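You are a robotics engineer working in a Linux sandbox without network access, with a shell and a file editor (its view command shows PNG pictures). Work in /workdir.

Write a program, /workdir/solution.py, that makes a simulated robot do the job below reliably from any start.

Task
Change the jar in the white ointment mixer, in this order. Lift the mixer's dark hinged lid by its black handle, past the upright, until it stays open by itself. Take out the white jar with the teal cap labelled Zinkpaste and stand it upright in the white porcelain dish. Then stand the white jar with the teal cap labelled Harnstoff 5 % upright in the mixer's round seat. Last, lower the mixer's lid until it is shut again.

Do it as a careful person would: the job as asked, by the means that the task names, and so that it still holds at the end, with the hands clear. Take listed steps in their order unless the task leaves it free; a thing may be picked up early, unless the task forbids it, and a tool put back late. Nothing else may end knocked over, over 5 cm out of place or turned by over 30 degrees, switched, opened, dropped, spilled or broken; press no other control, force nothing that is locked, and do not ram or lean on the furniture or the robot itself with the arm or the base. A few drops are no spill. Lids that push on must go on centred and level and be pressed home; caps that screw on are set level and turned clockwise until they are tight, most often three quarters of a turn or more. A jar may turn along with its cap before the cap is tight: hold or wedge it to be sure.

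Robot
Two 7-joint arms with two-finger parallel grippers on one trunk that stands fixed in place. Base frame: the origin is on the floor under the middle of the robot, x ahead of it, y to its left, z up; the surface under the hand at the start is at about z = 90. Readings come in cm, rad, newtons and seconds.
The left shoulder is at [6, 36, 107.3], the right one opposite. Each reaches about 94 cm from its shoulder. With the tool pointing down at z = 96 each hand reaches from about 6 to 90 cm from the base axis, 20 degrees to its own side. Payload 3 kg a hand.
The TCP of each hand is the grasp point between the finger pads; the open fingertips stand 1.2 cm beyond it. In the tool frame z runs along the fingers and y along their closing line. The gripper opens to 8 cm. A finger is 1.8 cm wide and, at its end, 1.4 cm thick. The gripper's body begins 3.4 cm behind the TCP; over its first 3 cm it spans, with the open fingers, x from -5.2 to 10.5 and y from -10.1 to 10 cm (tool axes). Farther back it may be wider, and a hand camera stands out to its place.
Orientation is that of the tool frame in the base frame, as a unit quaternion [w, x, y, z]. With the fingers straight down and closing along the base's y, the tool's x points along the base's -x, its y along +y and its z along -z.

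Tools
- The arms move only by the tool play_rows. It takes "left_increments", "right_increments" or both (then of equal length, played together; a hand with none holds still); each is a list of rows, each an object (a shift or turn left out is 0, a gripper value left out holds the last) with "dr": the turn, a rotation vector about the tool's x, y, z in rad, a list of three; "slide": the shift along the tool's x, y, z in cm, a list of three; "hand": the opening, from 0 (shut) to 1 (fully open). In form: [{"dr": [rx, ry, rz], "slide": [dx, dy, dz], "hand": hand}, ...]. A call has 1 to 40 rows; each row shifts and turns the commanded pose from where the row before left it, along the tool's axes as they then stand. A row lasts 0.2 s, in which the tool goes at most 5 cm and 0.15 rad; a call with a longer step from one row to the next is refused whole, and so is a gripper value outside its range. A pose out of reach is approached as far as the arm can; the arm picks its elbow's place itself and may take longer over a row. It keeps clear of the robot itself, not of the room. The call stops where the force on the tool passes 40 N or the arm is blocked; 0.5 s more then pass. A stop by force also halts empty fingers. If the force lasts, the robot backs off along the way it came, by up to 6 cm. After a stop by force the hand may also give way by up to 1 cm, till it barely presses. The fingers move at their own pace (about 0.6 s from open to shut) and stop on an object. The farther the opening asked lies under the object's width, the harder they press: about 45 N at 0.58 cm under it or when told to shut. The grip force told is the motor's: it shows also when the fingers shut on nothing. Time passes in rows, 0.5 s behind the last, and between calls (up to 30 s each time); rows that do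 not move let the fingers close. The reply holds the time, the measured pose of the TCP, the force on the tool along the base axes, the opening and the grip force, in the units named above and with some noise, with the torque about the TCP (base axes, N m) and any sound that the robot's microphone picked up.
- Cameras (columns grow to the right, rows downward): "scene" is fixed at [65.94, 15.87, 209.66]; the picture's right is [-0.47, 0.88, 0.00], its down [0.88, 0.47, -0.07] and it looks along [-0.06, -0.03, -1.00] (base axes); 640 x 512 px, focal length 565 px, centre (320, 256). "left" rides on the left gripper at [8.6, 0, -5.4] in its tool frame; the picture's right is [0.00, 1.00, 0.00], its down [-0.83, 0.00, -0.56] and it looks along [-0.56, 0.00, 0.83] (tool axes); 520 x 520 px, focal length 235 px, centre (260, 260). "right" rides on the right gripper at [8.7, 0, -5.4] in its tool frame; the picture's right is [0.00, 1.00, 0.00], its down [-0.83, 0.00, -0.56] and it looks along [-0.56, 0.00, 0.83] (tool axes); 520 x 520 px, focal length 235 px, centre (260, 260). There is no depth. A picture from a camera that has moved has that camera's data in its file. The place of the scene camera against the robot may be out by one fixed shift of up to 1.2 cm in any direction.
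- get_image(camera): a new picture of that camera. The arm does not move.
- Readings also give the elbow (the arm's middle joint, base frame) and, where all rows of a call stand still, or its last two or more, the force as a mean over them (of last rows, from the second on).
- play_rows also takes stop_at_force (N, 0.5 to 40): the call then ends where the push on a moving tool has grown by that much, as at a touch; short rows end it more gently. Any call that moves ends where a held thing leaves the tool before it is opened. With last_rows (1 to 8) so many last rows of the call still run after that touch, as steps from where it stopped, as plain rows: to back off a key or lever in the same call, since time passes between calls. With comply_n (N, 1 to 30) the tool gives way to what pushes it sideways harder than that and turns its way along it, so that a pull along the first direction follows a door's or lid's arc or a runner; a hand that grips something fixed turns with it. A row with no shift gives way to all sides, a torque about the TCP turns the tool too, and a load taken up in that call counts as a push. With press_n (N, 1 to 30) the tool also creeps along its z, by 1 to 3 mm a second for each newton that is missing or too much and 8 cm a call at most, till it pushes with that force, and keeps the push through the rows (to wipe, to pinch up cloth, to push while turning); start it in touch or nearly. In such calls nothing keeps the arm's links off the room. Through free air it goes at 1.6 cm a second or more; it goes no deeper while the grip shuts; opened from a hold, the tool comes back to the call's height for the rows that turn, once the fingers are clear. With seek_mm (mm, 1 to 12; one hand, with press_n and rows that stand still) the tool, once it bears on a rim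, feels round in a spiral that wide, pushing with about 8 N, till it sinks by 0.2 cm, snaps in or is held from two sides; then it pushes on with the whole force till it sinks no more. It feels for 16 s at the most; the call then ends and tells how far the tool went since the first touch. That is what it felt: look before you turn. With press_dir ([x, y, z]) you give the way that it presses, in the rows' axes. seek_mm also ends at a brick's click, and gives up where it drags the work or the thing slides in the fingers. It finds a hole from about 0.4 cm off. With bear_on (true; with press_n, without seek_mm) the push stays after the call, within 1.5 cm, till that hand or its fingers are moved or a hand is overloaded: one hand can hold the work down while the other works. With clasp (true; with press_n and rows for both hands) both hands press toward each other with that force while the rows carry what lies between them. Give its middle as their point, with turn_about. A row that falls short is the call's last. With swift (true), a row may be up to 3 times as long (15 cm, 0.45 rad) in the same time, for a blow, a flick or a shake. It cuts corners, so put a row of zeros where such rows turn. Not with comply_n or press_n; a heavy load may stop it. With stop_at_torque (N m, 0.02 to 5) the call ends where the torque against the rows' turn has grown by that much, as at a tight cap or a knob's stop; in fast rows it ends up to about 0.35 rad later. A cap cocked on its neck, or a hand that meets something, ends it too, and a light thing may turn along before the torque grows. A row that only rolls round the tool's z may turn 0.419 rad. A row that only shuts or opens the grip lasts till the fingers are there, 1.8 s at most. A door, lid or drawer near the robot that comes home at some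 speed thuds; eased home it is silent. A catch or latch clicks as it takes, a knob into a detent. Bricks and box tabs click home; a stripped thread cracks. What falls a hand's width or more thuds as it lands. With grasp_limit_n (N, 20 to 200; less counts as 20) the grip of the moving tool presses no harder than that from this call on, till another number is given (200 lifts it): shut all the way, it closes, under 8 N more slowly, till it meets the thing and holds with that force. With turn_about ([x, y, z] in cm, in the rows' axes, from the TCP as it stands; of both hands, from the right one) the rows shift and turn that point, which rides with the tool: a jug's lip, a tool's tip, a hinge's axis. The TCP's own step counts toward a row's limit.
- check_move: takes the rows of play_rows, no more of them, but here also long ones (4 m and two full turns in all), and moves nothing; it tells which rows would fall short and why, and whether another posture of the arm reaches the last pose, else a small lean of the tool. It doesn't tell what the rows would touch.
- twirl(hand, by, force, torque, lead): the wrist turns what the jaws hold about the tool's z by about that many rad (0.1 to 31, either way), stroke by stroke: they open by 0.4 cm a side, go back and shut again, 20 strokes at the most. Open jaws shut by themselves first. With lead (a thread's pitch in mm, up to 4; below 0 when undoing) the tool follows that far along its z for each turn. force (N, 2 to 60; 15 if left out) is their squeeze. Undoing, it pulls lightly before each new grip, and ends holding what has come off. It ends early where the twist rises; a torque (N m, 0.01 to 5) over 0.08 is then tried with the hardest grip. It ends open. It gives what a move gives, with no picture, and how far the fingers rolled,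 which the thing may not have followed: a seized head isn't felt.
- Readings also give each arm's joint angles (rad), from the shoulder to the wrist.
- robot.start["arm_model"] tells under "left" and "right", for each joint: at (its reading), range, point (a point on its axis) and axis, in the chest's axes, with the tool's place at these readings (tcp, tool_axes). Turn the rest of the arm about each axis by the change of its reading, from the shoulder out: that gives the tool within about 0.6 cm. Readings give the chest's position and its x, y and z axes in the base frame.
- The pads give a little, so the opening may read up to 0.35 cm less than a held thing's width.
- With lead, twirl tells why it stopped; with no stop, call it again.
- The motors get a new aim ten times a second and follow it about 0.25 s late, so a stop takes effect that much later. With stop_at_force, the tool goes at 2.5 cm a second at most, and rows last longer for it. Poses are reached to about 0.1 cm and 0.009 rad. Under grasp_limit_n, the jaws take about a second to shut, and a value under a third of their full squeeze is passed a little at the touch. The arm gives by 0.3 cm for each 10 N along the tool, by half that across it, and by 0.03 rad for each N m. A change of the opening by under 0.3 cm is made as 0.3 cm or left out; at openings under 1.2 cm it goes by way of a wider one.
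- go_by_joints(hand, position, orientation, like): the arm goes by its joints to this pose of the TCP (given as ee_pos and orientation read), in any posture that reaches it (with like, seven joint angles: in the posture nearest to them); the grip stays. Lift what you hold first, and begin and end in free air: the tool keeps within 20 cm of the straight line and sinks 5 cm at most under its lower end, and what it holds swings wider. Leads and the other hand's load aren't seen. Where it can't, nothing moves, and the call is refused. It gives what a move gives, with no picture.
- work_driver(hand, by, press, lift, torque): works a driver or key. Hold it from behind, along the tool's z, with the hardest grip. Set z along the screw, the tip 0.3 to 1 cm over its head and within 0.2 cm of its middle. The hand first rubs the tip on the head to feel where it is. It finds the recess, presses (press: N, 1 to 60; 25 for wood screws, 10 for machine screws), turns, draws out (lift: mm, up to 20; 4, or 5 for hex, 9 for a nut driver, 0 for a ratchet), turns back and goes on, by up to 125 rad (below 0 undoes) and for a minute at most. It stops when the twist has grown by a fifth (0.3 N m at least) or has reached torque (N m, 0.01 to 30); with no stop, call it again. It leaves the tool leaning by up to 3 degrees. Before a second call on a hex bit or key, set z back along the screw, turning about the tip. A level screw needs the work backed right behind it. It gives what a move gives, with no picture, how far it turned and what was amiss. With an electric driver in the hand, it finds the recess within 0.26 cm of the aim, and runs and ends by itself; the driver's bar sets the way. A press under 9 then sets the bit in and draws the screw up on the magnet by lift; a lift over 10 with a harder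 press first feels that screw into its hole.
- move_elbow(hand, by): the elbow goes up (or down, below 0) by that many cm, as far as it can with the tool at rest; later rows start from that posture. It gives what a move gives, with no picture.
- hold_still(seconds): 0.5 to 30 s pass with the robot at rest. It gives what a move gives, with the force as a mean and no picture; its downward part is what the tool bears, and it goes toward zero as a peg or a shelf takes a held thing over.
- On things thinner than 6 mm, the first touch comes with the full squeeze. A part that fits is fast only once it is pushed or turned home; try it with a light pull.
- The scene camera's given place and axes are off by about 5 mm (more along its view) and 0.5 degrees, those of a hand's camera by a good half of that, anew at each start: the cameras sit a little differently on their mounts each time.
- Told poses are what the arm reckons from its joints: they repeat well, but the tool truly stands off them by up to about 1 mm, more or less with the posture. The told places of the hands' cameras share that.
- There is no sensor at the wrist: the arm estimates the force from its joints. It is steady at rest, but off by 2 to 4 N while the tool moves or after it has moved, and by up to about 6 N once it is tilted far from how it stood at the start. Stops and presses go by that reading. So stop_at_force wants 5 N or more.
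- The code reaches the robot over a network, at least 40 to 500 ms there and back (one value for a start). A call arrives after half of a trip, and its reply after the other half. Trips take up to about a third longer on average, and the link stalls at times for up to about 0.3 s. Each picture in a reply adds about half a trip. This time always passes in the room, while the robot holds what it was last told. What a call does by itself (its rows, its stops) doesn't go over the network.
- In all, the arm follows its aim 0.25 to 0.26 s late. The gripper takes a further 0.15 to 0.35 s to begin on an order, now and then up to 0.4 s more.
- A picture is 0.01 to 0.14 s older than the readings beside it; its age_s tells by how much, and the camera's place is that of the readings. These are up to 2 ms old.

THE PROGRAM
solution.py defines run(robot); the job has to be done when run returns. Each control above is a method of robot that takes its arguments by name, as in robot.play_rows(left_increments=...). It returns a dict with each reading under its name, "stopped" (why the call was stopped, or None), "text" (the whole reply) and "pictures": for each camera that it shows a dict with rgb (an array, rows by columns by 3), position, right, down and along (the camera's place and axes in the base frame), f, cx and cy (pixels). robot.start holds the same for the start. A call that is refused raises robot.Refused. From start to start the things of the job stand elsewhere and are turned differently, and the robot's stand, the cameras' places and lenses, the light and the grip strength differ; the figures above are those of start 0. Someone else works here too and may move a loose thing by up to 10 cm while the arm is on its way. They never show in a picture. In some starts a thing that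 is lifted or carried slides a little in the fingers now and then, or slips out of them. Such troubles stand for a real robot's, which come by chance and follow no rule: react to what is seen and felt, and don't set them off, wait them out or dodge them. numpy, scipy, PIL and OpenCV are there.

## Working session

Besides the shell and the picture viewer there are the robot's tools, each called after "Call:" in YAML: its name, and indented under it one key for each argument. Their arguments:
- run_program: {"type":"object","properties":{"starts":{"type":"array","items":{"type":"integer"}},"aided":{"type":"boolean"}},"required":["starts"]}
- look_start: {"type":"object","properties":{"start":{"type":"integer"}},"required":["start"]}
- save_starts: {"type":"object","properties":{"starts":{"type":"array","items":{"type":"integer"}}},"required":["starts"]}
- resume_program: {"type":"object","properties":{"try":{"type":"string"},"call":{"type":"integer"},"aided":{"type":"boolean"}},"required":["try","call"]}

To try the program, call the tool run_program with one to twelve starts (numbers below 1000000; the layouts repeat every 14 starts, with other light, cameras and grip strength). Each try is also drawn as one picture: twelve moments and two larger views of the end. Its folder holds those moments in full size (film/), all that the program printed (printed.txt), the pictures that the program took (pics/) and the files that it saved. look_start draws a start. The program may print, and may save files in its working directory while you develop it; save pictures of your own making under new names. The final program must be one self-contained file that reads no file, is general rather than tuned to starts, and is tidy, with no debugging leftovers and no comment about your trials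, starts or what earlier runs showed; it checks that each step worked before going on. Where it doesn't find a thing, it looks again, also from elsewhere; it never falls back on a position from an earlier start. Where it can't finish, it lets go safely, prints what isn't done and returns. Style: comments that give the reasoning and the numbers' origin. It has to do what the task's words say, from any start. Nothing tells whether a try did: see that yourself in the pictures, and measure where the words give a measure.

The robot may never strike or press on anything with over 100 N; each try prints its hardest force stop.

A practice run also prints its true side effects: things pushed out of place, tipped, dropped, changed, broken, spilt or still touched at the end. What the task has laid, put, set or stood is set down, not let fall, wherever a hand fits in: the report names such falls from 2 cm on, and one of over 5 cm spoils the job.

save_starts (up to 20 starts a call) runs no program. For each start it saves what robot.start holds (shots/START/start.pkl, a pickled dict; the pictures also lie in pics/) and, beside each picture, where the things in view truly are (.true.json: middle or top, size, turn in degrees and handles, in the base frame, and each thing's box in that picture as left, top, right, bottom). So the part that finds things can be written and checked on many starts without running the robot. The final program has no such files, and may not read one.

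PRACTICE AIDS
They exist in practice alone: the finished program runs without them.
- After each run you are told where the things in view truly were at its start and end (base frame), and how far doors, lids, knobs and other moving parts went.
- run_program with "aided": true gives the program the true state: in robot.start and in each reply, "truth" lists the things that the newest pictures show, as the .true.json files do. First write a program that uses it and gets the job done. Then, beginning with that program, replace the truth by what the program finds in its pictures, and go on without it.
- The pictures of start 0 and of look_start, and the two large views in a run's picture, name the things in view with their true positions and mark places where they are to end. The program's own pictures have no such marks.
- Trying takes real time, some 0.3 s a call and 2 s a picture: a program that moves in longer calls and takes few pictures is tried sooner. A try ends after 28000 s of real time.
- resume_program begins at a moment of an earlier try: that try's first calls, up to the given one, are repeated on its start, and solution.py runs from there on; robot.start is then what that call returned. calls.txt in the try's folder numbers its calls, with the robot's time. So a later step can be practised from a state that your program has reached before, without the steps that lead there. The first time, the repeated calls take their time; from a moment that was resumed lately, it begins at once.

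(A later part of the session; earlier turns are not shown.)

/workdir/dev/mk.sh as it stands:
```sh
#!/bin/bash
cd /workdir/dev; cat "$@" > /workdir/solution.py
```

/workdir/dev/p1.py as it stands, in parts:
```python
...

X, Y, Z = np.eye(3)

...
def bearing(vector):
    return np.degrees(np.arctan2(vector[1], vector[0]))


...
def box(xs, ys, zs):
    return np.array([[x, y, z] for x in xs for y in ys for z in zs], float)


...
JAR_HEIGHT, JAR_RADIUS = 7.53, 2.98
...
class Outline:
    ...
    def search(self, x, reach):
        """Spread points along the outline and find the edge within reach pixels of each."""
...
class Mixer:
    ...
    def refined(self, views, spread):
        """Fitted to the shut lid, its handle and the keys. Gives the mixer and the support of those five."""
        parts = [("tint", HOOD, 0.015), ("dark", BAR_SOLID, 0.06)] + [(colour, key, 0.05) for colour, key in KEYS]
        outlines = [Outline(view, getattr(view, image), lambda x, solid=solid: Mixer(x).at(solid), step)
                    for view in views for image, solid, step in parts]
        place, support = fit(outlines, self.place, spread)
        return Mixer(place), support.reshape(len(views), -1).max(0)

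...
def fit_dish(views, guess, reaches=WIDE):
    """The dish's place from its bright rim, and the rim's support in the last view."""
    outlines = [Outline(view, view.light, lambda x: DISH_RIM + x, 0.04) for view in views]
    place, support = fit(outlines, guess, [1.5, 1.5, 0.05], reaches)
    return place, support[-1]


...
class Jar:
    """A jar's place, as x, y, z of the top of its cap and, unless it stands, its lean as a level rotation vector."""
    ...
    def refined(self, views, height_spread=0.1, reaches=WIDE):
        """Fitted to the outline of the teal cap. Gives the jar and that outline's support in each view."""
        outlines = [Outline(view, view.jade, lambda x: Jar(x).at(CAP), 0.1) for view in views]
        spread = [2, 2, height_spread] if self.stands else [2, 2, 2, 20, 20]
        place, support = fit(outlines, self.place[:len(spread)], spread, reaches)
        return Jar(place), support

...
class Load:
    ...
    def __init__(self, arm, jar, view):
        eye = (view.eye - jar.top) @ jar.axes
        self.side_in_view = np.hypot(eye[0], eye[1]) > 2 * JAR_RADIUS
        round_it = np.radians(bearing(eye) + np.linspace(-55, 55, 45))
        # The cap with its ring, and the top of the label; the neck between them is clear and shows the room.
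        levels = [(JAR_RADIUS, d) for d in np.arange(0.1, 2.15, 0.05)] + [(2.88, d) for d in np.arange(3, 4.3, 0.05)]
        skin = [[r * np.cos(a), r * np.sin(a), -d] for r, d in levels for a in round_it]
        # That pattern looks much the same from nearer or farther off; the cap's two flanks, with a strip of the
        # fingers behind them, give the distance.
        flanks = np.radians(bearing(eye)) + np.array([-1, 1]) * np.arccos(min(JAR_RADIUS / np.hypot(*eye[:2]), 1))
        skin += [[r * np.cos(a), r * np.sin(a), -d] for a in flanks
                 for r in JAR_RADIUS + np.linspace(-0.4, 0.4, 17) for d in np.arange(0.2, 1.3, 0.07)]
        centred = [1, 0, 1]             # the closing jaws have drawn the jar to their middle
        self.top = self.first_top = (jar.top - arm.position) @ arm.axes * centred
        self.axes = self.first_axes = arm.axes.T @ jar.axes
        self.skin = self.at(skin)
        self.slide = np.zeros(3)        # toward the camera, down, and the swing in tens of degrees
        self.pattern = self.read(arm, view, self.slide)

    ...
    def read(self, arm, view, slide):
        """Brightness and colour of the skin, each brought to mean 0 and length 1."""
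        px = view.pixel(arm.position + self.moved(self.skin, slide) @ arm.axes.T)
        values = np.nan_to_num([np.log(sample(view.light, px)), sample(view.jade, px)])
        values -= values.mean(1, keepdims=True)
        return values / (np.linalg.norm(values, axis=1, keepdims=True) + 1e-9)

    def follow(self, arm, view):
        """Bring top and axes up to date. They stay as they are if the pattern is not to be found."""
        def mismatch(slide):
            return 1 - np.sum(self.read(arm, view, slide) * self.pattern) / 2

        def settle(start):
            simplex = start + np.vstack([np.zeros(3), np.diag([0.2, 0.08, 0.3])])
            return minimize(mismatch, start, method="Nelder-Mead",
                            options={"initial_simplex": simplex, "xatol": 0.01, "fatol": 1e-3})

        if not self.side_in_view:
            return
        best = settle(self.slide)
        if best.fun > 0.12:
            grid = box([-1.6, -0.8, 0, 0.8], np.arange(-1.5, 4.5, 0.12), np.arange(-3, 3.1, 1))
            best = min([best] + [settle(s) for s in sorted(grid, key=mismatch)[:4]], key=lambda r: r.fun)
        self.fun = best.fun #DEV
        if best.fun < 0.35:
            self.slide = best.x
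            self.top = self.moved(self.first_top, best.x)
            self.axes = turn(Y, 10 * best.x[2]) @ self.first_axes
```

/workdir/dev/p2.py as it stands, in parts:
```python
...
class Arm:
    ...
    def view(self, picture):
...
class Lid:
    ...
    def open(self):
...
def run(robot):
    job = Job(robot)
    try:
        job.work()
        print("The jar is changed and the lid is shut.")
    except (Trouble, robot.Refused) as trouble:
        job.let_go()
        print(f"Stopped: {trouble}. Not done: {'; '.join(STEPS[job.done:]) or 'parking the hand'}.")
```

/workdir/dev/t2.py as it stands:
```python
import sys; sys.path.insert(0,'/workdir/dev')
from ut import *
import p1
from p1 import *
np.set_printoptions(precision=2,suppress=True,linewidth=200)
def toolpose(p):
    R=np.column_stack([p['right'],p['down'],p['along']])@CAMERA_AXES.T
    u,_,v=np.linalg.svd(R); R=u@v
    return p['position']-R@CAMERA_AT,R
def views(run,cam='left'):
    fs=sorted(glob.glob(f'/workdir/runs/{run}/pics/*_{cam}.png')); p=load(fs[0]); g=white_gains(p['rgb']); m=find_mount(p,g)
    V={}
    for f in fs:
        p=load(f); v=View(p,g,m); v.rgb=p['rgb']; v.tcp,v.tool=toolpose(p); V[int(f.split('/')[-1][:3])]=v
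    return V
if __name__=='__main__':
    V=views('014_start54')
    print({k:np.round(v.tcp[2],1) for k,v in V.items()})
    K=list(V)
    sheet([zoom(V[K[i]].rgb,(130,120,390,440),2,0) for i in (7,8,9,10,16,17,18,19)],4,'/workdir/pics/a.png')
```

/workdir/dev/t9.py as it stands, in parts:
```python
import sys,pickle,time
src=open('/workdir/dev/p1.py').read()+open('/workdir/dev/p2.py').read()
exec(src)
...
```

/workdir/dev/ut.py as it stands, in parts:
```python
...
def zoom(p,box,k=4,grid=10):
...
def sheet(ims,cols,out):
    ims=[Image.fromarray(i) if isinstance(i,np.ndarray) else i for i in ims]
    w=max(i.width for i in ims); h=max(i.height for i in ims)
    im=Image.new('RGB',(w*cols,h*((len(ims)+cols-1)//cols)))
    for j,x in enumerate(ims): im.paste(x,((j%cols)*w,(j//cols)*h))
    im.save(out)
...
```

View /workdir/pics/a.png

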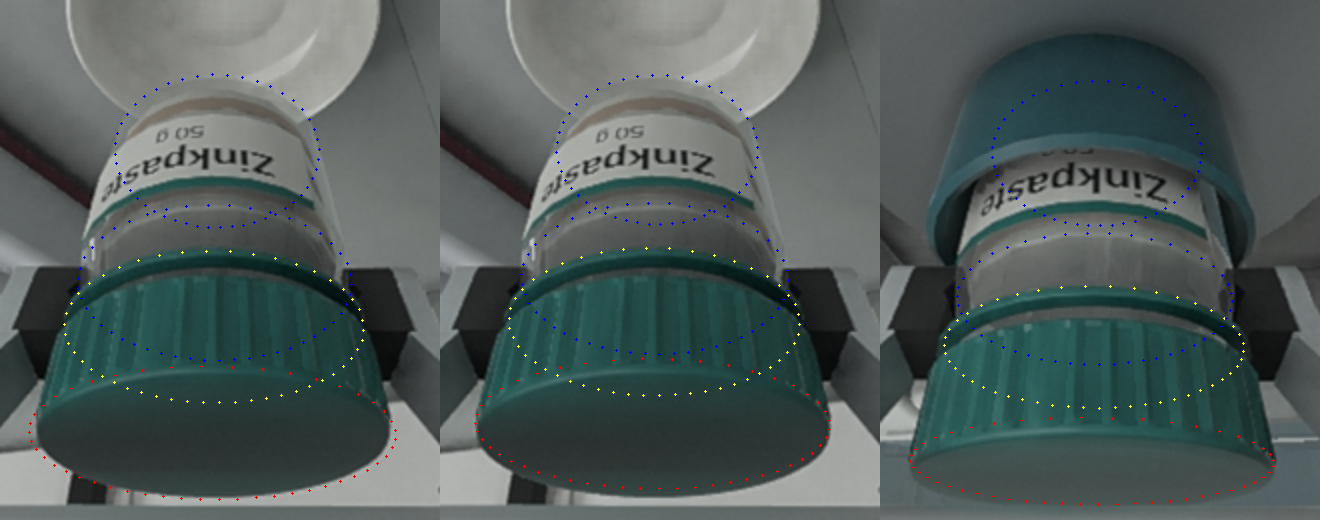

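```bash
cd /workdir/dev; ls ../runs/030_start87 ../runs/030_start87/film; cat ../runs/030_start87/printed.txt; cat > t16.py <<'E'
from t2 import *
V=views('030_start87'); K=list(V); print(K)
for k in (60,62,65,69): 
    print(k,V[k].tcp,fit_dish([V[k]],[68.1,-3.4,90.72]))
for k in (69,72,K[-6],K[-5],K[-4],K[-3]):
    if k in V:
        j,s=Jar([68.5,-3.5,98.23]).refined([V[k]],0.5); print(k,V[k].tcp,j.place,s)
sheet([zoom(V[k].rgb,(130,100,390,440),2,0) for k in (65,69)],2,'/workdir/pics/a.png')
E
python3 t16.py
```

```text
../runs/030_start87:
calls.txt
film
film.png
log.txt
pics
printed.txt
solution.py

../runs/030_start87/film:
00_0s.png
01_17s.png
02_38s.png
03_56s.png
04_70s.png
05_91s.png
06_105s.png
07_125s.png
08_143s.png
09_171s.png
10_191s.png
11_217s.png
t55 [ 71.51  24.94 114.04] stopped in row 3 (left hand): the held thing left the tool; the commanded pose is now the measured o
The jar slipped from the fingers.
t110 [ 47.91   6.   102.23] stopped in row 3 (left hand): the held thing left the tool; the commanded pose is now the measured o
The jar slipped from the fingers.
The jar is changed and the lid is shut.
[0, 3, 6, 8, 10, 23, 25, 27, 30, 32, 38, 41, 43, 45, 48, 50, 53, 55, 57, 60, 62, 65, 69, 72, 74, 76, 79, 85, 88, 90, 93, 95, 97, 100, 102, 104, 107, 109, 111, 116, 118, 121, 132, 143]
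60 [ 67.09  -3.08 105.82] (array([68.05, -3.39, 90.71]), np.float64(0.8416666666666667))
62 [ 67.24  -2.93 101.53] (array([68.07, -3.36, 90.7 ]), np.float64(0.7083333333333334))
65 [67.25 -3.01 96.35] (array([68.05, -3.32, 90.7 ]), np.float64(0.48333333333333334))
69 [ 67.94  -3.45 104.04] (array([68.07, -3.36, 90.72]), np.float64(0.7166666666666667))
69 [ 67.94  -3.45 104.04] [68.69 -3.51 98.16  0.    0.  ] [1.]
72 [ 47.9    6.09 104.07] [70.58 -4.   97.99  0.    0.  ] [0.5]
111 [ 71.47  24.85 106.84] [68.5  -3.5  98.23  0.    0.  ] [0.]
116 [ 71.43  24.85 115.83] [68.58 -3.62 98.27  0.    0.  ] [0.83]
118 [ 68.79  -3.41 104.51] [68.67 -3.47 98.2   0.    0.  ] [1.]
121 [ 62.27  24.8  132.45] [68.58 -3.6  98.22  0.    0.  ] [0.56]
```

View /workdir/pics/a.png

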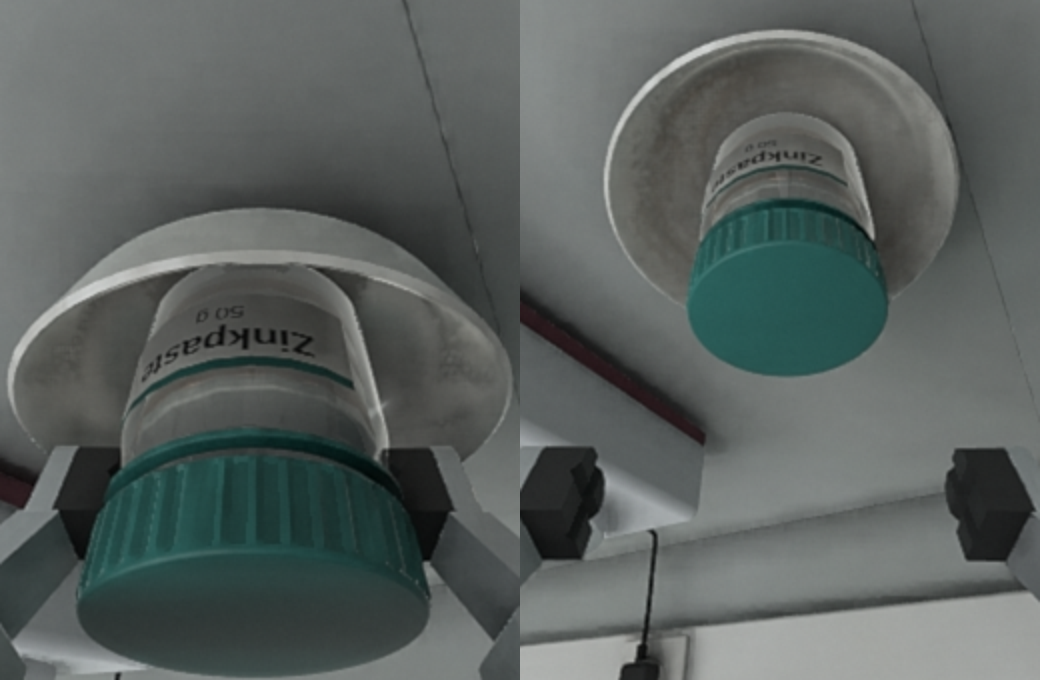

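```bash
cd /workdir; cat > solution.py <<'E'
def run(robot):
    r=robot.get_image(camera="left")
    print(r["left_ee_pos"],r["left_orientation"])
    t=r["truth"]
    for x in (t if isinstance(t,list) else t.get("things",t.items())):
        if "ink" in str(x) or "arnst" in str(x): print(x)
E
```

```text
(no output)
```

Call:
resume_program:
  try: "030_start87"
  call: 62
  aided: true

```text
start 87: the program crashed; ended at 106 s after 1 calls; force stops 0; side effects: none; picture: runs/031_start87/film.png
truly, at the start (base frame, cm): ointment mixer lid middle [72.3, 25.0, 109.6], turned to -0.0 degrees (shut 0.0, open 100.0); catch dish top [68.2, -3.4, 90.7], turned 49.0 degrees; mixing jar middle [48.0, 6.0, 93.6], turned -90.0 degrees; lid middle [48.0, 6.0, 96.8], turned -90.0 degrees; ointment mixer power switch middle [57.9, 13.5, 100.3], turned to -12.0 degrees (shut -12.0, open 12.0)
truly, at the end (base frame, cm): ointment mixer lid middle [89.5, 25.0, 115.8], turned to 100.0 degrees (shut 0.0, open 100.0); mixing jar middle [68.7, -3.5, 94.3], turned -103.0 degrees; catch dish top [68.2, -3.4, 90.7], turned 49.0 degrees; mixing jar middle [48.0, 6.0, 93.6], turned -90.0 degrees; mixer cup seat top [71.5, 25.0, 101.7], turned -90.0 degrees; lid middle [48.0, 6.0, 96.8], turned -90.0 degrees; ointment mixer power switch middle [57.9, 13.5, 100.3], turned to -12.0 degrees (shut -12.0, open 12.0); ointment mixer time dial middle [54.0, 19.0, 96.0], turned to 0.0 degrees (shut 0.0, open 180.0); ointment mixer stop key middle [58.0, 18.5, 100.1], slid to -0.0 (shut 0.0, open 0.2); ointment mixer start key middle [58.0, 23.0, 100.1], slid to -0.0 (shut 0.0, open 0.2); porcelain dish middle [68.2, -3.4, 92.1], turned 49.0 degrees; lid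 middle [68.7, -3.5, 97.5], turned -103.0 degrees; ointment mixer middle [70.0, 25.0, 97.5], turned -90.0 degrees; mixer cup middle [71.5, 25.0, 101.4], turned to 0.0 degrees (shut 0.0, open 360.0); hotplate stirrer heat dial middle [59.5, -23.3, 98.0], turned to 0.0 degrees (shut 0.0, open 240.0); making bench first unit first drawer middle [66.0, 28.0, 72.4], slid to 0.0 (shut 0.0, open 43.0)
truly, parts that move: ointment mixer lid turns from 0 (shut) to 100 (open) degrees: -0 at the start, -0 to 100 on the way, 100 at the end; ointment mixer power switch turns from -12 (shut) to 12 (open) degrees: -12 at the start, -12 to -12 on the way, -12 at the end; ointment mixer stop key slides from 0 (shut) to 2 (open) mm: -0 at the start, -0 to -0 on the way, -0 at the end; ointment mixer start key slides from 0 (shut) to 2 (open) mm: -0 at the start, -0 to -0 on the way, -0 at the end; ointment mixer time dial turns from 0 (shut) to 180 (open) degrees: 0 at the start, 0 to 0 on the way, 0 at the end; making bench first unit first drawer slides from 0 (shut) to 430 (open) mm: 0 at the start, 0 to 0 on the way, 0 at the end; hotplate stirrer heat dial turns from 0 (shut) to 240 (open) degrees: 0 at the start, 0 to 0 on the way, 0 at the end; hotplate stirrer speed dial turns from 0 (shut) to 240 (open) degrees: 0 at the start, 0 to 0 on the way, 0 at the end
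Traceback (most recent call last):
  File "solution.py", line 3, in run
    print(r["left_ee_pos"],r["left_orientation"])
          ~^^^^^^^^^^^^^^^
KeyError: 'left_ee_pos'
```

```bash
cd /workdir; sed -n 42,56p runs/030_start87/calls.txt; cat > solution.py <<'E'
def run(robot):
    s=robot.start
    print(s.get("left_ee_pos"),s.get("left_orientation"))
    t=robot.get_image(camera="left")["truth"]
    for x in (t if isinstance(t,list) else t.get("things",t.items())):
        if "jar" in str(x) or "'lid'" in str(x): print(str(x)[:400])
E
```

```text
42 75.2 s get_image
43 77.3 s play_rows
44 77.6 s get_image
45 79.1 s play_rows
46 79.3 s get_image
47 84.2 s play_rows
48 84.5 s get_image
49 86.0 s play_rows
50 86.3 s get_image
51 91.4 s play_rows
52 91.7 s get_image
53 93.2 s play_rows
54 95.0 s play_rows
55 96.0 s play_rows
56 96.2 s get_image
```

Call:
resume_program:
  try: "030_start87"
  call: 49
  aided: true

```text
start 87: the program ran to its end; ended at 87 s after 1 calls; force stops 0; side effects: cream jar is still touched; cream jar/cap is still touched; picture: runs/032_start87/film.png
truly, at the start (base frame, cm): ointment mixer lid middle [72.3, 25.0, 109.6], turned to -0.0 degrees (shut 0.0, open 100.0); catch dish top [68.2, -3.4, 90.7], turned 49.0 degrees; mixing jar middle [48.0, 6.0, 93.6], turned -90.0 degrees; lid middle [48.0, 6.0, 96.8], turned -90.0 degrees; ointment mixer power switch middle [57.9, 13.5, 100.3], turned to -12.0 degrees (shut -12.0, open 12.0)
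truly, at the end (base frame, cm): ointment mixer lid middle [89.5, 25.0, 115.8], turned to 100.0 degrees (shut 0.0, open 100.0); mixing jar middle [67.5, -3.1, 99.8], turned -105.0 degrees; catch dish top [68.2, -3.4, 90.7], turned 49.0 degrees; mixing jar middle [48.0, 6.0, 93.6], turned -90.0 degrees; mixer cup seat top [71.5, 25.0, 101.7], turned -90.0 degrees; lid middle [67.1, -2.8, 102.9], turned -105.0 degrees; porcelain dish middle [68.2, -3.4, 92.1], turned 49.0 degrees; ointment mixer power switch middle [57.9, 13.5, 100.3], turned to -12.0 degrees (shut -12.0, open 12.0); lid middle [48.0, 6.0, 96.8], turned -90.0 degrees; hotplate stirrer heat dial middle [59.5, -23.3, 98.0], turned to 0.0 degrees (shut 0.0, open 240.0); ointment mixer stop key middle [58.0, 18.5, 100.1], slid to -0.0 (shut 0.0, open 0.2); ointment mixer time dial middle [54.0, 19.0, 96.0], turned to 0.0 degrees (shut 0.0, open 180.0); hotplate stirrer middle [70.0, -28.0, 94.2], turned -90.0 degrees; ointment mixer start key middle [58.0, 23.0, 100.1], slid to -0.0 (shut 0.0, open 0.2); mixer cup middle [71.5, 25.0, 101.4], turned to 0.0 degrees (shut 0.0, open 360.0); ointment mixer middle [70.0, 25.0, 97.5], turned -90.0 degrees
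truly, parts that move: ointment mixer lid turns from 0 (shut) to 100 (open) degrees: -0 at the start, -0 to 100 on the way, 100 at the end; ointment mixer power switch turns from -12 (shut) to 12 (open) degrees: -12 at the start, -12 to -12 on the way, -12 at the end; ointment mixer stop key slides from 0 (shut) to 2 (open) mm: -0 at the start, -0 to -0 on the way, -0 at the end; ointment mixer start key slides from 0 (shut) to 2 (open) mm: -0 at the start, -0 to -0 on the way, -0 at the end; ointment mixer time dial turns from 0 (shut) to 180 (open) degrees: 0 at the start, 0 to 0 on the way, 0 at the end; making bench first unit first drawer slides from 0 (shut) to 430 (open) mm: 0 at the start, 0 to 0 on the way, 0 at the end; hotplate stirrer heat dial turns from 0 (shut) to 240 (open) degrees: 0 at the start, 0 to 0 on the way, 0 at the end; hotplate stirrer speed dial turns from 0 (shut) to 240 (open) degrees: 0 at the start, 0 to 0 on the way, 0 at the end
[67.25, -2.95, 101.5] [0.119, 0.258, 0.958, -0.031]
{'name': 'mixing jar', 'centre': [67.5, -3.1, 99.8], 'size': [6.0, 6.0, 7.2], 'yaw': -105.0, 'tilt': 9, 'foot_top_z': [95.6, 103.9]}
{'name': 'mixing jar', 'centre': [48.0, 6.0, 93.6], 'size': [6.0, 6.0, 7.2], 'yaw': -90.0, 'tilt': 0, 'foot_top_z': [90.0, 97.2]}
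{'name': 'lid', 'centre': [67.1, -2.8, 102.9], 'size': [6.0, 6.0, 1.5], 'yaw': -105.0, 'tilt': 9, 'foot_top_z': [101.6, 104.2]}
{'name': 'lid', 'centre': [48.0, 6.0, 96.8], 'size': [6.0, 6.0, 1.5], 'yaw': -90.0, 'tilt': 0, 'foot_top_z': [96.0, 97.5]}
```

```bash
cd /workdir/dev; python3 - <<'E'
s=open('p1.py').read()
old=s[s.index("        eye = (view.eye - jar.top) @ jar.axes"):s.index("        centred = [1, 0, 1]")]
new='''        eye = (view.eye - jar.top) @ jar.axes
        facing, distance = np.radians(bearing(eye)), max(np.hypot(eye[0], eye[1]), JAR_RADIUS)
        self.side_in_view = distance > 2 * JAR_RADIUS       # from nearer its axis the cap hides the rest
        # The cap with its ring, and the top of the label; the neck between them is clear and shows the room.
        levels = [(JAR_RADIUS, d) for d in np.arange(0.1, 2.15, 0.05)] + [(2.88, d) for d in np.arange(3, 4.3, 0.05)]
        spots = [(r, facing + a, d) for r, d in levels for a in np.radians(np.linspace(-55, 55, 45))]
        # That pattern looks much the same from nearer or farther off; strips across the cap's two flanks tell which.
        flank = np.arccos(JAR_RADIUS / distance)
        spots += list(box(JAR_RADIUS + np.linspace(-0.4, 0.4, 17), [facing - flank, facing + flank],
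                          np.arange(0.2, 1.3, 0.07)))
        skin = [[r * np.cos(a), r * np.sin(a), -d] for r, a, d in spots]
'''
s=s.replace(old,new)
s=s.replace('''        if best.fun > 0.12:
''','''        if best.fun > 0.12:             # more than grain and changing light account for: search the whole travel
''')
s=s.replace('''        if best.fun < 0.35:
''','''        if best.fun < 0.33:             # the flanks' background alone may cost 0.25
''')
open('p1.py','w').write(s)
open('p1_dev.py','w').write(s)
E
python3 t14.py 018_start71 018_start73 030_start87 030_start85
sed -i '/#DEV/d' p1.py
python3 - <<'E'
s=open('/workdir/dev/p2.py').read()
s=s.replace('''    except (Trouble, robot.Refused) as trouble:
''','''    except Exception as trouble:        # whatever it is, the hand must not be left holding or pressing
''')
open('/workdir/dev/p2.py','w').write(s)
E
./mk.sh p1.py p2.py; cd ..; awk 'length>120{print FILENAME": "FNR": "length}' solution.py; python3 - <<'E'
import ast,re,collections
src=open('/workdir/solution.py').read(); t=ast.parse(src)
names=collections.Counter(); attrs=collections.Counter(); defs=[]; sattrs=set()
for n in ast.walk(t):
    if isinstance(n,ast.Name) and isinstance(n.ctx,ast.Load): names[n.id]+=1
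    if isinstance(n,ast.Name) and isinstance(n.ctx,ast.Store): defs.append(n.id)
    if isinstance(n,ast.Attribute):
        if isinstance(n.ctx,ast.Load): attrs[n.attr]+=1
        else: sattrs.add(n.attr)
    if isinstance(n,(ast.FunctionDef,ast.ClassDef)): defs.append(n.name)
print('unused names',sorted({d for d in defs if not names[d] and not attrs[d]}))
print('unused attrs',sorted(a for a in sattrs if not attrs[a]))
for f in ast.walk(t):
    if isinstance(f,ast.FunctionDef):
        used={n.id for n in ast.walk(f) if isinstance(n,ast.Name) and isinstance(n.ctx,ast.Load)}
        for a in f.args.args:
            if a.arg not in used: print('arg',f.name,a.arg)
        for n in ast.walk(f):
            if isinstance(n,ast.Name) and isinstance(n.ctx,ast.Store) and n.id not in used and n.id!='_': print('local',f.name,n.id)
print([ (i+1,l.strip()) for i,l in enumerate(src.split('\n')) if re.search(r'\b(trial|tried|run[s]? |earlier|debug|DEV|open\(|truth)',l)])
E
```

```text
018_start71 55 slide [ 0.19  0.32 -0.31] fun 0.09 s [0.96] err [-0.05  0.11  0.01]
018_start73 32 slide [-1.1   4.01  0.61] fun 0.24 s [1.] err [-0.1   0.03 -0.56]
030_start87 32 lost 0.4257521629333496
030_start87 55 slide [ 0.35  0.36 -0.48] fun 0.20 s [1.] err [-0.91  0.22  0.05]
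030_start87 102 slide [-0.02  0.02  0.02] fun 0.03 s [0.96] err [-0.    0.04  0.03]
030_start85 32 slide [-0.05 -0.    0.06] fun 0.05 s [1.] err [ 0.04 -0.02 -0.04]
030_start85 56 slide [-0.02  0.01  0.01] fun 0.03 s [0.95] err [ 0.01 -0.03  0.03]
unused names ['X', '_', '__init__', 'run']
unused attrs ['tint']
[(444, "# The cap's outline is much the same from above and from below, so many leans are tried and the colours decide."), (661, '# Hooked, with the tips 1 cm past the bar; less as the room runs out.'), (735, 'def open(self):'), (911, 'tried = []'), (916, 'if apart(near, self.jar.top) < 40 and all(apart(near, p) > 4.5 for p in tried + [self.other_jar.top]):'), (917, 'tried.append(near)'), (1138, 'lid.open()')]
```

```bash
cd /workdir/dev; sed -i 's/^X, Y, Z = np.eye(3)$/Y, Z = np.eye(3)[1:]/' p1.py; ./mk.sh p1.py p2.py; cp p1.py p1_v3.py; cp p2.py p2_v3.py; cd ..; python3 -c "import solution; print('ok')"; grep -n "\bX\b" solution.py; rm -rf __pycache__; wc -l solution.py
```

```text
ok
1171 solution.py
```

Call:
run_program:
  starts: [92,93,94,95,96,97,98,99,100,101,102,103]

```text
start 92: the program ran to its end; ended at 195 s after 80 calls; force stops 0; side effects: none; picture: runs/033_start92/film.png
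truly, at the start (base frame, cm): ointment mixer lid middle [72.3, 30.0, 109.6], turned to -0.0 degrees (shut 0.0, open 100.0); catch dish top [84.7, 1.7, 90.7], turned 106.0 degrees; mixing jar middle [48.0, 11.0, 93.6], turned -90.0 degrees; lid middle [48.0, 11.0, 96.8], turned -90.0 degrees
truly, at the end (base frame, cm): ointment mixer lid middle [72.3, 30.0, 109.6], turned to -0.0 degrees (shut 0.0, open 100.0); mixing jar middle [84.6, 1.7, 94.3], turned -90.0 degrees; catch dish top [84.7, 1.7, 90.7], turned 106.0 degrees; ointment mixer start key middle [58.0, 28.0, 100.1], slid to -0.0 (shut 0.0, open 0.2); ointment mixer stop key middle [58.0, 23.5, 100.1], slid to -0.0 (shut 0.0, open 0.2)
truly, parts that move: ointment mixer lid turns from 0 (shut) to 100 (open) degrees: -0 at the start, -0 to 100 on the way, -0 at the end; ointment mixer stop key slides from 0 (shut) to 2 (open) mm: -0 at the start, -0 to -0 on the way, -0 at the end; ointment mixer start key slides from 0 (shut) to 2 (open) mm: -0 at the start, -0 to -0 on the way, -0 at the end; ointment mixer power switch turns from -12 (shut) to 12 (open) degrees: -12 at the start, -12 to -12 on the way, -12 at the end; ointment mixer time dial turns from 0 (shut) to 180 (open) degrees: 0 at the start, 0 to 0 on the way, 0 at the end; making bench first unit first drawer slides from 0 (shut) to 430 (open) mm: 0 at the start, 0 to 0 on the way, 0 at the end; mixer cup turns from 0 (shut) to 360 (open) degrees: 0 at the start, 0 to 0 on the way, 0 at the end; hotplate stirrer heat dial turns from 0 (shut) to 240 (open) degrees: 0 at the start, 0 to 0 on the way, 0 at the end
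The jar is changed and the lid is shut.

start 93: the program ran to its end; ended at 146 s after 80 calls; force stops 0; side effects: none; picture: runs/033_start93/film.png
truly, at the start (base frame, cm): ointment mixer lid middle [72.3, 35.0, 109.6], turned to -0.0 degrees (shut 0.0, open 100.0); catch dish top [67.8, 7.7, 90.7], turned -151.0 degrees; mixing jar middle [48.0, 16.0, 93.6], turned -90.0 degrees
truly, at the end (base frame, cm): ointment mixer lid middle [72.3, 35.0, 109.6], turned to -0.0 degrees (shut 0.0, open 100.0); mixing jar middle [67.6, 7.7, 94.3], turned -110.0 degrees; catch dish top [67.8, 7.7, 90.7], turned -151.0 degrees; ointment mixer start key middle [58.0, 33.0, 100.1], slid to -0.0 (shut 0.0, open 0.2); ointment mixer stop key middle [58.0, 28.5, 100.1], slid to -0.0 (shut 0.0, open 0.2); ointment mixer power switch middle [57.9, 23.5, 100.3], turned to -12.0 degrees (shut -12.0, open 12.0)
truly, parts that move: ointment mixer lid turns from 0 (shut) to 100 (open) degrees: -0 at the start, -0 to 100 on the way, -0 at the end; ointment mixer stop key slides from 0 (shut) to 2 (open) mm: -0 at the start, -0 to -0 on the way, -0 at the end; ointment mixer start key slides from 0 (shut) to 2 (open) mm: -0 at the start, -0 to -0 on the way, -0 at the end; ointment mixer power switch turns from -12 (shut) to 12 (open) degrees: -12 at the start, -12 to -12 on the way, -12 at the end; ointment mixer time dial turns from 0 (shut) to 180 (open) degrees: 0 at the start, 0 to 0 on the way, 0 at the end; making bench first unit first drawer slides from 0 (shut) to 430 (open) mm: 0 at the start, 0 to 0 on the way, 0 at the end; mixer cup turns from 0 (shut) to 360 (open) degrees: -0 at the start, -0 to 0.1 on the way, 0.1 at the end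; hotplate stirrer heat dial turns from 0 (shut) to 240 (open) degrees: 0 at the start, 0 to 0 on the way, 0 at the end
The jar is changed and the lid is shut.

start 94: the program ran to its end; ended at 137 s after 86 calls; force stops 0; side effects: none; picture: runs/033_start94/film.png
truly, at the start (base frame, cm): ointment mixer lid middle [77.3, 30.0, 109.6], turned to -0.0 degrees (shut 0.0, open 100.0); catch dish top [65.5, -5.6, 90.7], turned -91.0 degrees; mixing jar middle [53.0, 11.0, 93.6], turned -90.0 degrees; lid middle [53.0, 11.0, 96.8], turned -90.0 degrees
truly, at the end (base frame, cm): ointment mixer lid middle [94.5, 30.0, 115.8], turned to 100.0 degrees (shut 0.0, open 100.0); mixing jar middle [65.5, -5.5, 94.3], turned -120.0 degrees; catch dish top [65.5, -5.6, 90.7], turned -91.0 degrees; mixing jar middle [51.6, 21.4, 93.0], turned -168.0 degrees; mixer cup seat top [76.5, 30.0, 101.7], turned -90.0 degrees; ointment mixer power switch middle [62.9, 18.5, 100.3], turned to -12.0 degrees (shut -12.0, open 12.0); ointment mixer stop key middle [63.0, 23.5, 100.1], slid to -0.0 (shut 0.0, open 0.2); ointment mixer time dial middle [59.0, 24.0, 96.0], turned to 0.0 degrees (shut 0.0, open 180.0); ointment mixer start key middle [63.0, 28.0, 100.1], slid to -0.0 (shut 0.0, open 0.2); lid middle [51.2, 24.6, 93.0], turned -168.0 degrees; lid middle [65.5, -5.5, 97.5], turned -120.0 degrees; mixer cup middle [76.5, 30.0, 101.4], turned to -0.3 degrees (shut 0.0, open 360.0); ointment mixer middle [75.0, 30.0, 97.5], turned -90.0 degrees; porcelain dish middle [65.5, -5.6, 92.1], turned -91.0 degrees; hotplate stirrer heat dial middle [64.5, -18.3, 98.0], turned to 0.0 degrees (shut 0.0, open 240.0)
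truly, parts that move: ointment mixer lid turns from 0 (shut) to 100 (open) degrees: -0 at the start, -0 to 100 on the way, 100 at the end; ointment mixer stop key slides from 0 (shut) to 2 (open) mm: -0 at the start, -0 to -0 on the way, -0 at the end; ointment mixer start key slides from 0 (shut) to 2 (open) mm: -0 at the start, -0 to -0 on the way, -0 at the end; ointment mixer power switch turns from -12 (shut) to 12 (open) degrees: -12 at the start, -12 to -12 on the way, -12 at the end; ointment mixer time dial turns from 0 (shut) to 180 (open) degrees: 0 at the start, 0 to 0 on the way, 0 at the end; making bench first unit first drawer slides from 0 (shut) to 430 (open) mm: 0 at the start, 0 to 0 on the way, 0 at the end; mixer cup turns from 0 (shut) to 360 (open) degrees: -0 at the start, -0.3 to -0 on the way, -0.3 at the end; hotplate stirrer heat dial turns from 0 (shut) to 240 (open) degrees: 0 at the start, 0 to 0 on the way, 0 at the end
The jar slipped from the fingers.
The jar slipped from the fingers.
Stopped: the fingers cannot get at the jar where it is. Not done: stand the Harnstoff jar in the seat; shut the lid.

start 95: the program ran to its end; ended at 188 s after 80 calls; force stops 0; side effects: none; picture: runs/033_start95/film.png
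truly, at the start (base frame, cm): ointment mixer lid middle [72.3, 30.0, 109.6], turned to -0.0 degrees (shut 0.0, open 100.0); catch dish top [73.2, 5.1, 90.7], turned -42.0 degrees; mixing jar middle [48.0, 11.0, 93.6], turned -90.0 degrees; lid middle [48.0, 11.0, 96.8], turned -90.0 degrees
truly, at the end (base frame, cm): ointment mixer lid middle [72.3, 30.0, 109.6], turned to -0.0 degrees (shut 0.0, open 100.0); mixing jar middle [73.1, 5.1, 94.3], turned -40.0 degrees; catch dish top [73.2, 5.1, 90.7], turned -42.0 degrees; ointment mixer start key middle [58.0, 28.0, 100.1], slid to -0.0 (shut 0.0, open 0.2); ointment mixer stop key middle [58.0, 23.5, 100.1], slid to -0.0 (shut 0.0, open 0.2)
truly, parts that move: ointment mixer lid turns from 0 (shut) to 100 (open) degrees: -0 at the start, -0 to 100 on the way, -0 at the end; ointment mixer stop key slides from 0 (shut) to 2 (open) mm: -0 at the start, -0 to -0 on the way, -0 at the end; ointment mixer start key slides from 0 (shut) to 2 (open) mm: -0 at the start, -0 to -0 on the way, -0 at the end; ointment mixer power switch turns from -12 (shut) to 12 (open) degrees: -12 at the start, -12 to -12 on the way, -12 at the end; ointment mixer time dial turns from 0 (shut) to 180 (open) degrees: 0 at the start, 0 to 0 on the way, 0 at the end; making bench first unit first drawer slides from 0 (shut) to 430 (open) mm: 0 at the start, 0 to 0 on the way, 0 at the end; mixer cup turns from 0 (shut) to 360 (open) degrees: -0 at the start, -0 to -0 on the way, 0 at the end; hotplate stirrer heat dial turns from 0 (shut) to 240 (open) degrees: 0 at the start, 0 to 0 on the way, 0 at the end
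The jar is changed and the lid is shut.

start 96: the program ran to its end; ended at 158 s after 80 calls; force stops 0; side effects: none; picture: runs/033_start96/film.png
truly, at the start (base frame, cm): ointment mixer lid middle [72.3, 25.0, 109.6], turned to -0.0 degrees (shut 0.0, open 100.0); catch dish top [81.8, -9.9, 90.7], turned 76.0 degrees; mixing jar middle [48.0, 6.0, 93.6], turned -90.0 degrees; lid middle [48.0, 6.0, 96.8], turned -90.0 degrees
truly, at the end (base frame, cm): ointment mixer lid middle [72.3, 25.0, 109.6], turned to -0.0 degrees (shut 0.0, open 100.0); mixing jar middle [81.8, -9.8, 94.3], turned -110.0 degrees; catch dish top [81.8, -9.9, 90.7], turned 76.0 degrees; ointment mixer start key middle [58.0, 23.0, 100.1], slid to -0.0 (shut 0.0, open 0.2)
truly, parts that move: ointment mixer lid turns from 0 (shut) to 100 (open) degrees: -0 at the start, -0 to 100 on the way, -0 at the end; ointment mixer stop key slides from 0 (shut) to 2 (open) mm: -0 at the start, -0 to -0 on the way, -0 at the end; ointment mixer start key slides from 0 (shut) to 2 (open) mm: -0 at the start, -0 to -0 on the way, -0 at the end; ointment mixer power switch turns from -12 (shut) to 12 (open) degrees: -12 at the start, -12 to -12 on the way, -12 at the end; ointment mixer time dial turns from 0 (shut) to 180 (open) degrees: 0 at the start, 0 to 0 on the way, 0 at the end; making bench first unit first drawer slides from 0 (shut) to 430 (open) mm: 0 at the start, 0 to 0 on the way, 0 at the end; mixer cup turns from 0 (shut) to 360 (open) degrees: -0 at the start, -0 to 0.5 on the way, 0.5 at the end; hotplate stirrer heat dial turns from 0 (shut) to 240 (open) degrees: 0 at the start, 0 to 0 on the way, 0 at the end
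The jar is changed and the lid is shut.

start 97: the program ran to its end; ended at 151 s after 80 calls; force stops 0; side effects: none; picture: runs/033_start97/film.png
truly, at the start (base frame, cm): ointment mixer lid middle [72.3, 25.0, 109.6], turned to -0.0 degrees (shut 0.0, open 100.0); catch dish top [70.0, -4.6, 90.7], turned -143.0 degrees; mixing jar middle [48.0, 6.0, 93.6], turned -90.0 degrees; lid middle [48.0, 6.0, 96.8], turned -90.0 degrees
truly, at the end (base frame, cm): ointment mixer lid middle [72.3, 25.0, 109.6], turned to -0.0 degrees (shut 0.0, open 100.0); mixing jar middle [69.9, -4.5, 94.3], turned -110.0 degrees; catch dish top [70.0, -4.6, 90.7], turned -143.0 degrees; ointment mixer start key middle [58.0, 23.0, 100.1], slid to -0.0 (shut 0.0, open 0.2)
truly, parts that move: ointment mixer lid turns from 0 (shut) to 100 (open) degrees: -0 at the start, -0 to 100 on the way, -0 at the end; ointment mixer stop key slides from 0 (shut) to 2 (open) mm: -0 at the start, -0 to -0 on the way, -0 at the end; ointment mixer start key slides from 0 (shut) to 2 (open) mm: -0 at the start, -0 to -0 on the way, -0 at the end; ointment mixer power switch turns from -12 (shut) to 12 (open) degrees: -12 at the start, -12 to -12 on the way, -12 at the end; ointment mixer time dial turns from 0 (shut) to 180 (open) degrees: 0 at the start, 0 to 0 on the way, 0 at the end; making bench first unit first drawer slides from 0 (shut) to 430 (open) mm: 0 at the start, 0 to 0 on the way, 0 at the end; mixer cup turns from 0 (shut) to 360 (open) degrees: -0 at the start, -0 to 0.1 on the way, 0.1 at the end; hotplate stirrer heat dial turns from 0 (shut) to 240 (open) degrees: 0 at the start, 0 to 0 on the way, 0 at the end
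The jar is changed and the lid is shut.

start 98: the program ran to its end; ended at 171 s after 80 calls; force stops 0; side effects: none; picture: runs/033_start98/film.png
truly, at the start (base frame, cm): ointment mixer lid middle [72.3, 30.0, 109.6], turned to -0.0 degrees (shut 0.0, open 100.0); catch dish top [82.6, -4.1, 90.7], turned 18.0 degrees; mixing jar middle [48.0, 11.0, 93.6], turned -90.0 degrees; lid middle [48.0, 11.0, 96.8], turned -90.0 degrees
truly, at the end (base frame, cm): ointment mixer lid middle [72.3, 30.0, 109.6], turned to -0.0 degrees (shut 0.0, open 100.0); mixing jar middle [82.4, -4.0, 94.3], turned -110.0 degrees; catch dish top [82.6, -4.1, 90.7], turned 18.0 degrees; ointment mixer start key middle [58.0, 28.0, 100.1], slid to -0.0 (shut 0.0, open 0.2); ointment mixer stop key middle [58.0, 23.5, 100.1], slid to -0.0 (shut 0.0, open 0.2)
truly, parts that move: ointment mixer lid turns from 0 (shut) to 100 (open) degrees: -0 at the start, -0 to 100 on the way, -0 at the end; ointment mixer stop key slides from 0 (shut) to 2 (open) mm: -0 at the start, -0 to -0 on the way, -0 at the end; ointment mixer start key slides from 0 (shut) to 2 (open) mm: -0 at the start, -0 to -0 on the way, -0 at the end; ointment mixer power switch turns from -12 (shut) to 12 (open) degrees: -12 at the start, -12 to -12 on the way, -12 at the end; ointment mixer time dial turns from 0 (shut) to 180 (open) degrees: 0 at the start, 0 to 0 on the way, 0 at the end; making bench first unit first drawer slides from 0 (shut) to 430 (open) mm: 0 at the start, 0 to 0 on the way, 0 at the end; mixer cup turns from 0 (shut) to 360 (open) degrees: -0 at the start, -0 to 0.1 on the way, 0.1 at the end; hotplate stirrer heat dial turns from 0 (shut) to 240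 (open) degrees: 0 at the start, 0 to 0 on the way, 0 at the end
The jar is changed and the lid is shut.

start 99: the program ran to its end; ended at 168 s after 81 calls; force stops 0; side effects: none; picture: runs/033_start99/film.png
truly, at the start (base frame, cm): ointment mixer lid middle [72.3, 25.0, 109.6], turned to -0.0 degrees (shut 0.0, open 100.0); catch dish top [72.8, -1.3, 90.7], turned 12.0 degrees; mixing jar middle [48.0, 6.0, 93.6], turned -90.0 degrees; hotplate stirrer heat dial middle [59.5, -23.3, 98.0], turned to 0.0 degrees (shut 0.0, open 240.0); lid middle [48.0, 6.0, 96.8], turned -90.0 degrees
truly, at the end (base frame, cm): ointment mixer lid middle [72.3, 25.0, 109.6], turned to -0.0 degrees (shut 0.0, open 100.0); mixing jar middle [72.5, -1.3, 94.3], turned -110.0 degrees; catch dish top [72.8, -1.3, 90.7], turned 12.0 degrees; ointment mixer start key middle [58.0, 23.0, 100.1], slid to -0.0 (shut 0.0, open 0.2)
truly, parts that move: ointment mixer lid turns from 0 (shut) to 100 (open) degrees: -0 at the start, -0 to 100 on the way, -0 at the end; hotplate stirrer heat dial turns from 0 (shut) to 240 (open) degrees: 0 at the start, 0 to 0 on the way, 0 at the end; ointment mixer stop key slides from 0 (shut) to 2 (open) mm: -0 at the start, -0 to -0 on the way, -0 at the end; ointment mixer start key slides from 0 (shut) to 2 (open) mm: -0 at the start, -0 to -0 on the way, -0 at the end; ointment mixer power switch turns from -12 (shut) to 12 (open) degrees: -12 at the start, -12 to -12 on the way, -12 at the end; ointment mixer time dial turns from 0 (shut) to 180 (open) degrees: 0 at the start, 0 to 0 on the way, 0 at the end; making bench first unit first drawer slides from 0 (shut) to 430 (open) mm: 0 at the start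, 0 to 0 on the way, 0 at the end; mixer cup turns from 0 (shut) to 360 (open) degrees: -0 at the start, -0 to -0 on the way, 0 at the end
The jar is changed and the lid is shut.

start 100: the program ran to its end; ended at 180 s after 80 calls; force stops 0; side effects: none; picture: runs/033_start100/film.png
truly, at the start (base frame, cm): ointment mixer lid middle [72.3, 25.0, 109.6], turned to -0.0 degrees (shut 0.0, open 100.0); catch dish top [69.8, -3.5, 90.7], turned -176.0 degrees; mixing jar middle [48.0, 6.0, 93.6], turned -90.0 degrees
truly, at the end (base frame, cm): ointment mixer lid middle [72.3, 25.0, 109.6], turned to -0.0 degrees (shut 0.0, open 100.0); mixing jar middle [69.7, -3.4, 94.3], turned -110.0 degrees; catch dish top [69.8, -3.5, 90.7], turned -176.0 degrees; ointment mixer start key middle [58.0, 23.0, 100.1], slid to -0.0 (shut 0.0, open 0.2)
truly, parts that move: ointment mixer lid turns from 0 (shut) to 100 (open) degrees: -0 at the start, -0 to 100 on the way, -0 at the end; ointment mixer stop key slides from 0 (shut) to 2 (open) mm: -0 at the start, -0 to -0 on the way, -0 at the end; ointment mixer start key slides from 0 (shut) to 2 (open) mm: -0 at the start, -0 to -0 on the way, -0 at the end; ointment mixer power switch turns from -12 (shut) to 12 (open) degrees: -12 at the start, -12 to -12 on the way, -12 at the end; ointment mixer time dial turns from 0 (shut) to 180 (open) degrees: 0 at the start, 0 to 0 on the way, 0 at the end; making bench first unit first drawer slides from 0 (shut) to 430 (open) mm: 0 at the start, 0 to 0 on the way, 0 at the end; mixer cup turns from 0 (shut) to 360 (open) degrees: 0 at the start, 0 to 0 on the way, -0 at the end; hotplate stirrer heat dial turns from 0 (shut) to 240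 (open) degrees: 0 at the start, 0 to 0 on the way, 0 at the end
The jar is changed and the lid is shut.

start 101: the program ran to its end; ended at 168 s after 80 calls; force stops 0; side effects: none; picture: runs/033_start101/film.png
truly, at the start (base frame, cm): ointment mixer lid middle [72.3, 25.0, 109.6], turned to -0.0 degrees (shut 0.0, open 100.0); catch dish top [68.2, -3.4, 90.7], turned 49.0 degrees; mixing jar middle [48.0, 6.0, 93.6], turned -90.0 degrees
truly, at the end (base frame, cm): ointment mixer lid middle [72.3, 25.0, 109.6], turned to -0.0 degrees (shut 0.0, open 100.0); mixing jar middle [68.0, -3.3, 94.3], turned -109.0 degrees; catch dish top [68.2, -3.4, 90.7], turned 49.0 degrees; ointment mixer start key middle [58.0, 23.0, 100.1], slid to -0.0 (shut 0.0, open 0.2)
truly, parts that move: ointment mixer lid turns from 0 (shut) to 100 (open) degrees: -0 at the start, -0 to 100 on the way, -0 at the end; ointment mixer stop key slides from 0 (shut) to 2 (open) mm: -0 at the start, -0 to -0 on the way, -0 at the end; ointment mixer start key slides from 0 (shut) to 2 (open) mm: -0 at the start, -0 to -0 on the way, -0 at the end; ointment mixer power switch turns from -12 (shut) to 12 (open) degrees: -12 at the start, -12 to -12 on the way, -12 at the end; ointment mixer time dial turns from 0 (shut) to 180 (open) degrees: 0 at the start, 0 to 0 on the way, 0 at the end; making bench first unit first drawer slides from 0 (shut) to 430 (open) mm: 0 at the start, 0 to 0 on the way, 0 at the end; mixer cup turns from 0 (shut) to 360 (open) degrees: -0 at the start, -0 to 0.1 on the way, 0.1 at the end; hotplate stirrer heat dial turns from 0 (shut) to 240 (open) degrees: 0 at the start, 0 to 0 on the way, 0 at the end
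The jar is changed and the lid is shut.

start 102: the program ran to its end; ended at 148 s after 81 calls; force stops 0; side effects: none; picture: runs/033_start102/film.png
truly, at the start (base frame, cm): ointment mixer lid middle [72.3, 30.0, 109.6], turned to -0.0 degrees (shut 0.0, open 100.0); catch dish top [67.7, 1.2, 90.7], turned 96.0 degrees; mixing jar middle [48.0, 11.0, 93.6], turned -90.0 degrees; lid middle [48.0, 11.0, 96.8], turned -90.0 degrees
truly, at the end (base frame, cm): ointment mixer lid middle [72.3, 30.0, 109.6], turned to -0.0 degrees (shut 0.0, open 100.0); mixing jar middle [67.6, 1.2, 94.3], turned -109.0 degrees; catch dish top [67.7, 1.2, 90.7], turned 96.0 degrees; ointment mixer start key middle [58.0, 28.0, 100.1], slid to -0.0 (shut 0.0, open 0.2); ointment mixer stop key middle [58.0, 23.5, 100.1], slid to -0.0 (shut 0.0, open 0.2)
truly, parts that move: ointment mixer lid turns from 0 (shut) to 100 (open) degrees: -0 at the start, -0 to 100 on the way, -0 at the end; ointment mixer stop key slides from 0 (shut) to 2 (open) mm: -0 at the start, -0 to -0 on the way, -0 at the end; ointment mixer start key slides from 0 (shut) to 2 (open) mm: -0 at the start, -0 to -0 on the way, -0 at the end; ointment mixer power switch turns from -12 (shut) to 12 (open) degrees: -12 at the start, -12 to -12 on the way, -12 at the end; ointment mixer time dial turns from 0 (shut) to 180 (open) degrees: 0 at the start, 0 to 0 on the way, 0 at the end; making bench first unit first drawer slides from 0 (shut) to 430 (open) mm: 0 at the start, 0 to 0 on the way, 0 at the end; mixer cup turns from 0 (shut) to 360 (open) degrees: -0 at the start, -0 to -0 on the way, -0 at the end; hotplate stirrer heat dial turns from 0 (shut) to 240 (open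) degrees: 0 at the start, 0 to 0 on the way, 0 at the end
The jar is changed and the lid is shut.

start 103: the program ran to its end; ended at 171 s after 99 calls; force stops 0; side effects: none; picture: runs/033_start103/film.png
truly, at the start (base frame, cm): ointment mixer lid middle [72.3, 30.0, 109.6], turned to -0.0 degrees (shut 0.0, open 100.0); catch dish top [68.8, -0.1, 90.7], turned -134.0 degrees; mixing jar middle [48.0, 11.0, 93.6], turned -90.0 degrees; lid middle [48.0, 11.0, 96.8], turned -90.0 degrees; ointment mixer start key middle [58.0, 28.0, 100.1], slid to -0.0 (shut 0.0, open 0.2)
truly, at the end (base frame, cm): ointment mixer lid middle [72.3, 30.0, 109.6], turned to -0.0 degrees (shut 0.0, open 100.0); mixing jar middle [68.6, -0.8, 94.3], turned -109.0 degrees; catch dish top [68.8, -0.1, 90.7], turned -134.0 degrees; ointment mixer start key middle [58.0, 28.0, 100.1], slid to -0.0 (shut 0.0, open 0.2); ointment mixer stop key middle [58.0, 23.5, 100.1], slid to -0.0 (shut 0.0, open 0.2)
truly, parts that move: ointment mixer lid turns from 0 (shut) to 100 (open) degrees: -0 at the start, -0 to 100 on the way, -0 at the end; ointment mixer start key slides from 0 (shut) to 2 (open) mm: -0 at the start, -0 to -0 on the way, -0 at the end; ointment mixer stop key slides from 0 (shut) to 2 (open) mm: -0 at the start, -0 to -0 on the way, -0 at the end; ointment mixer power switch turns from -12 (shut) to 12 (open) degrees: -12 at the start, -12 to -12 on the way, -12 at the end; ointment mixer time dial turns from 0 (shut) to 180 (open) degrees: 0 at the start, 0 to 0 on the way, 0 at the end; making bench first unit first drawer slides from 0 (shut) to 430 (open) mm: 0 at the start, 0 to 0 on the way, 0 at the end; mixer cup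 turns from 0 (shut) to 360 (open) degrees: 0 at the start, 0 to 0 on the way, 0 at the end; hotplate stirrer heat dial turns from 0 (shut) to 240 (open) degrees: 0 at the start, 0 to 0 on the way, 0 at the end
The jar slipped from the fingers.
The jar is changed and the lid is shut.
```

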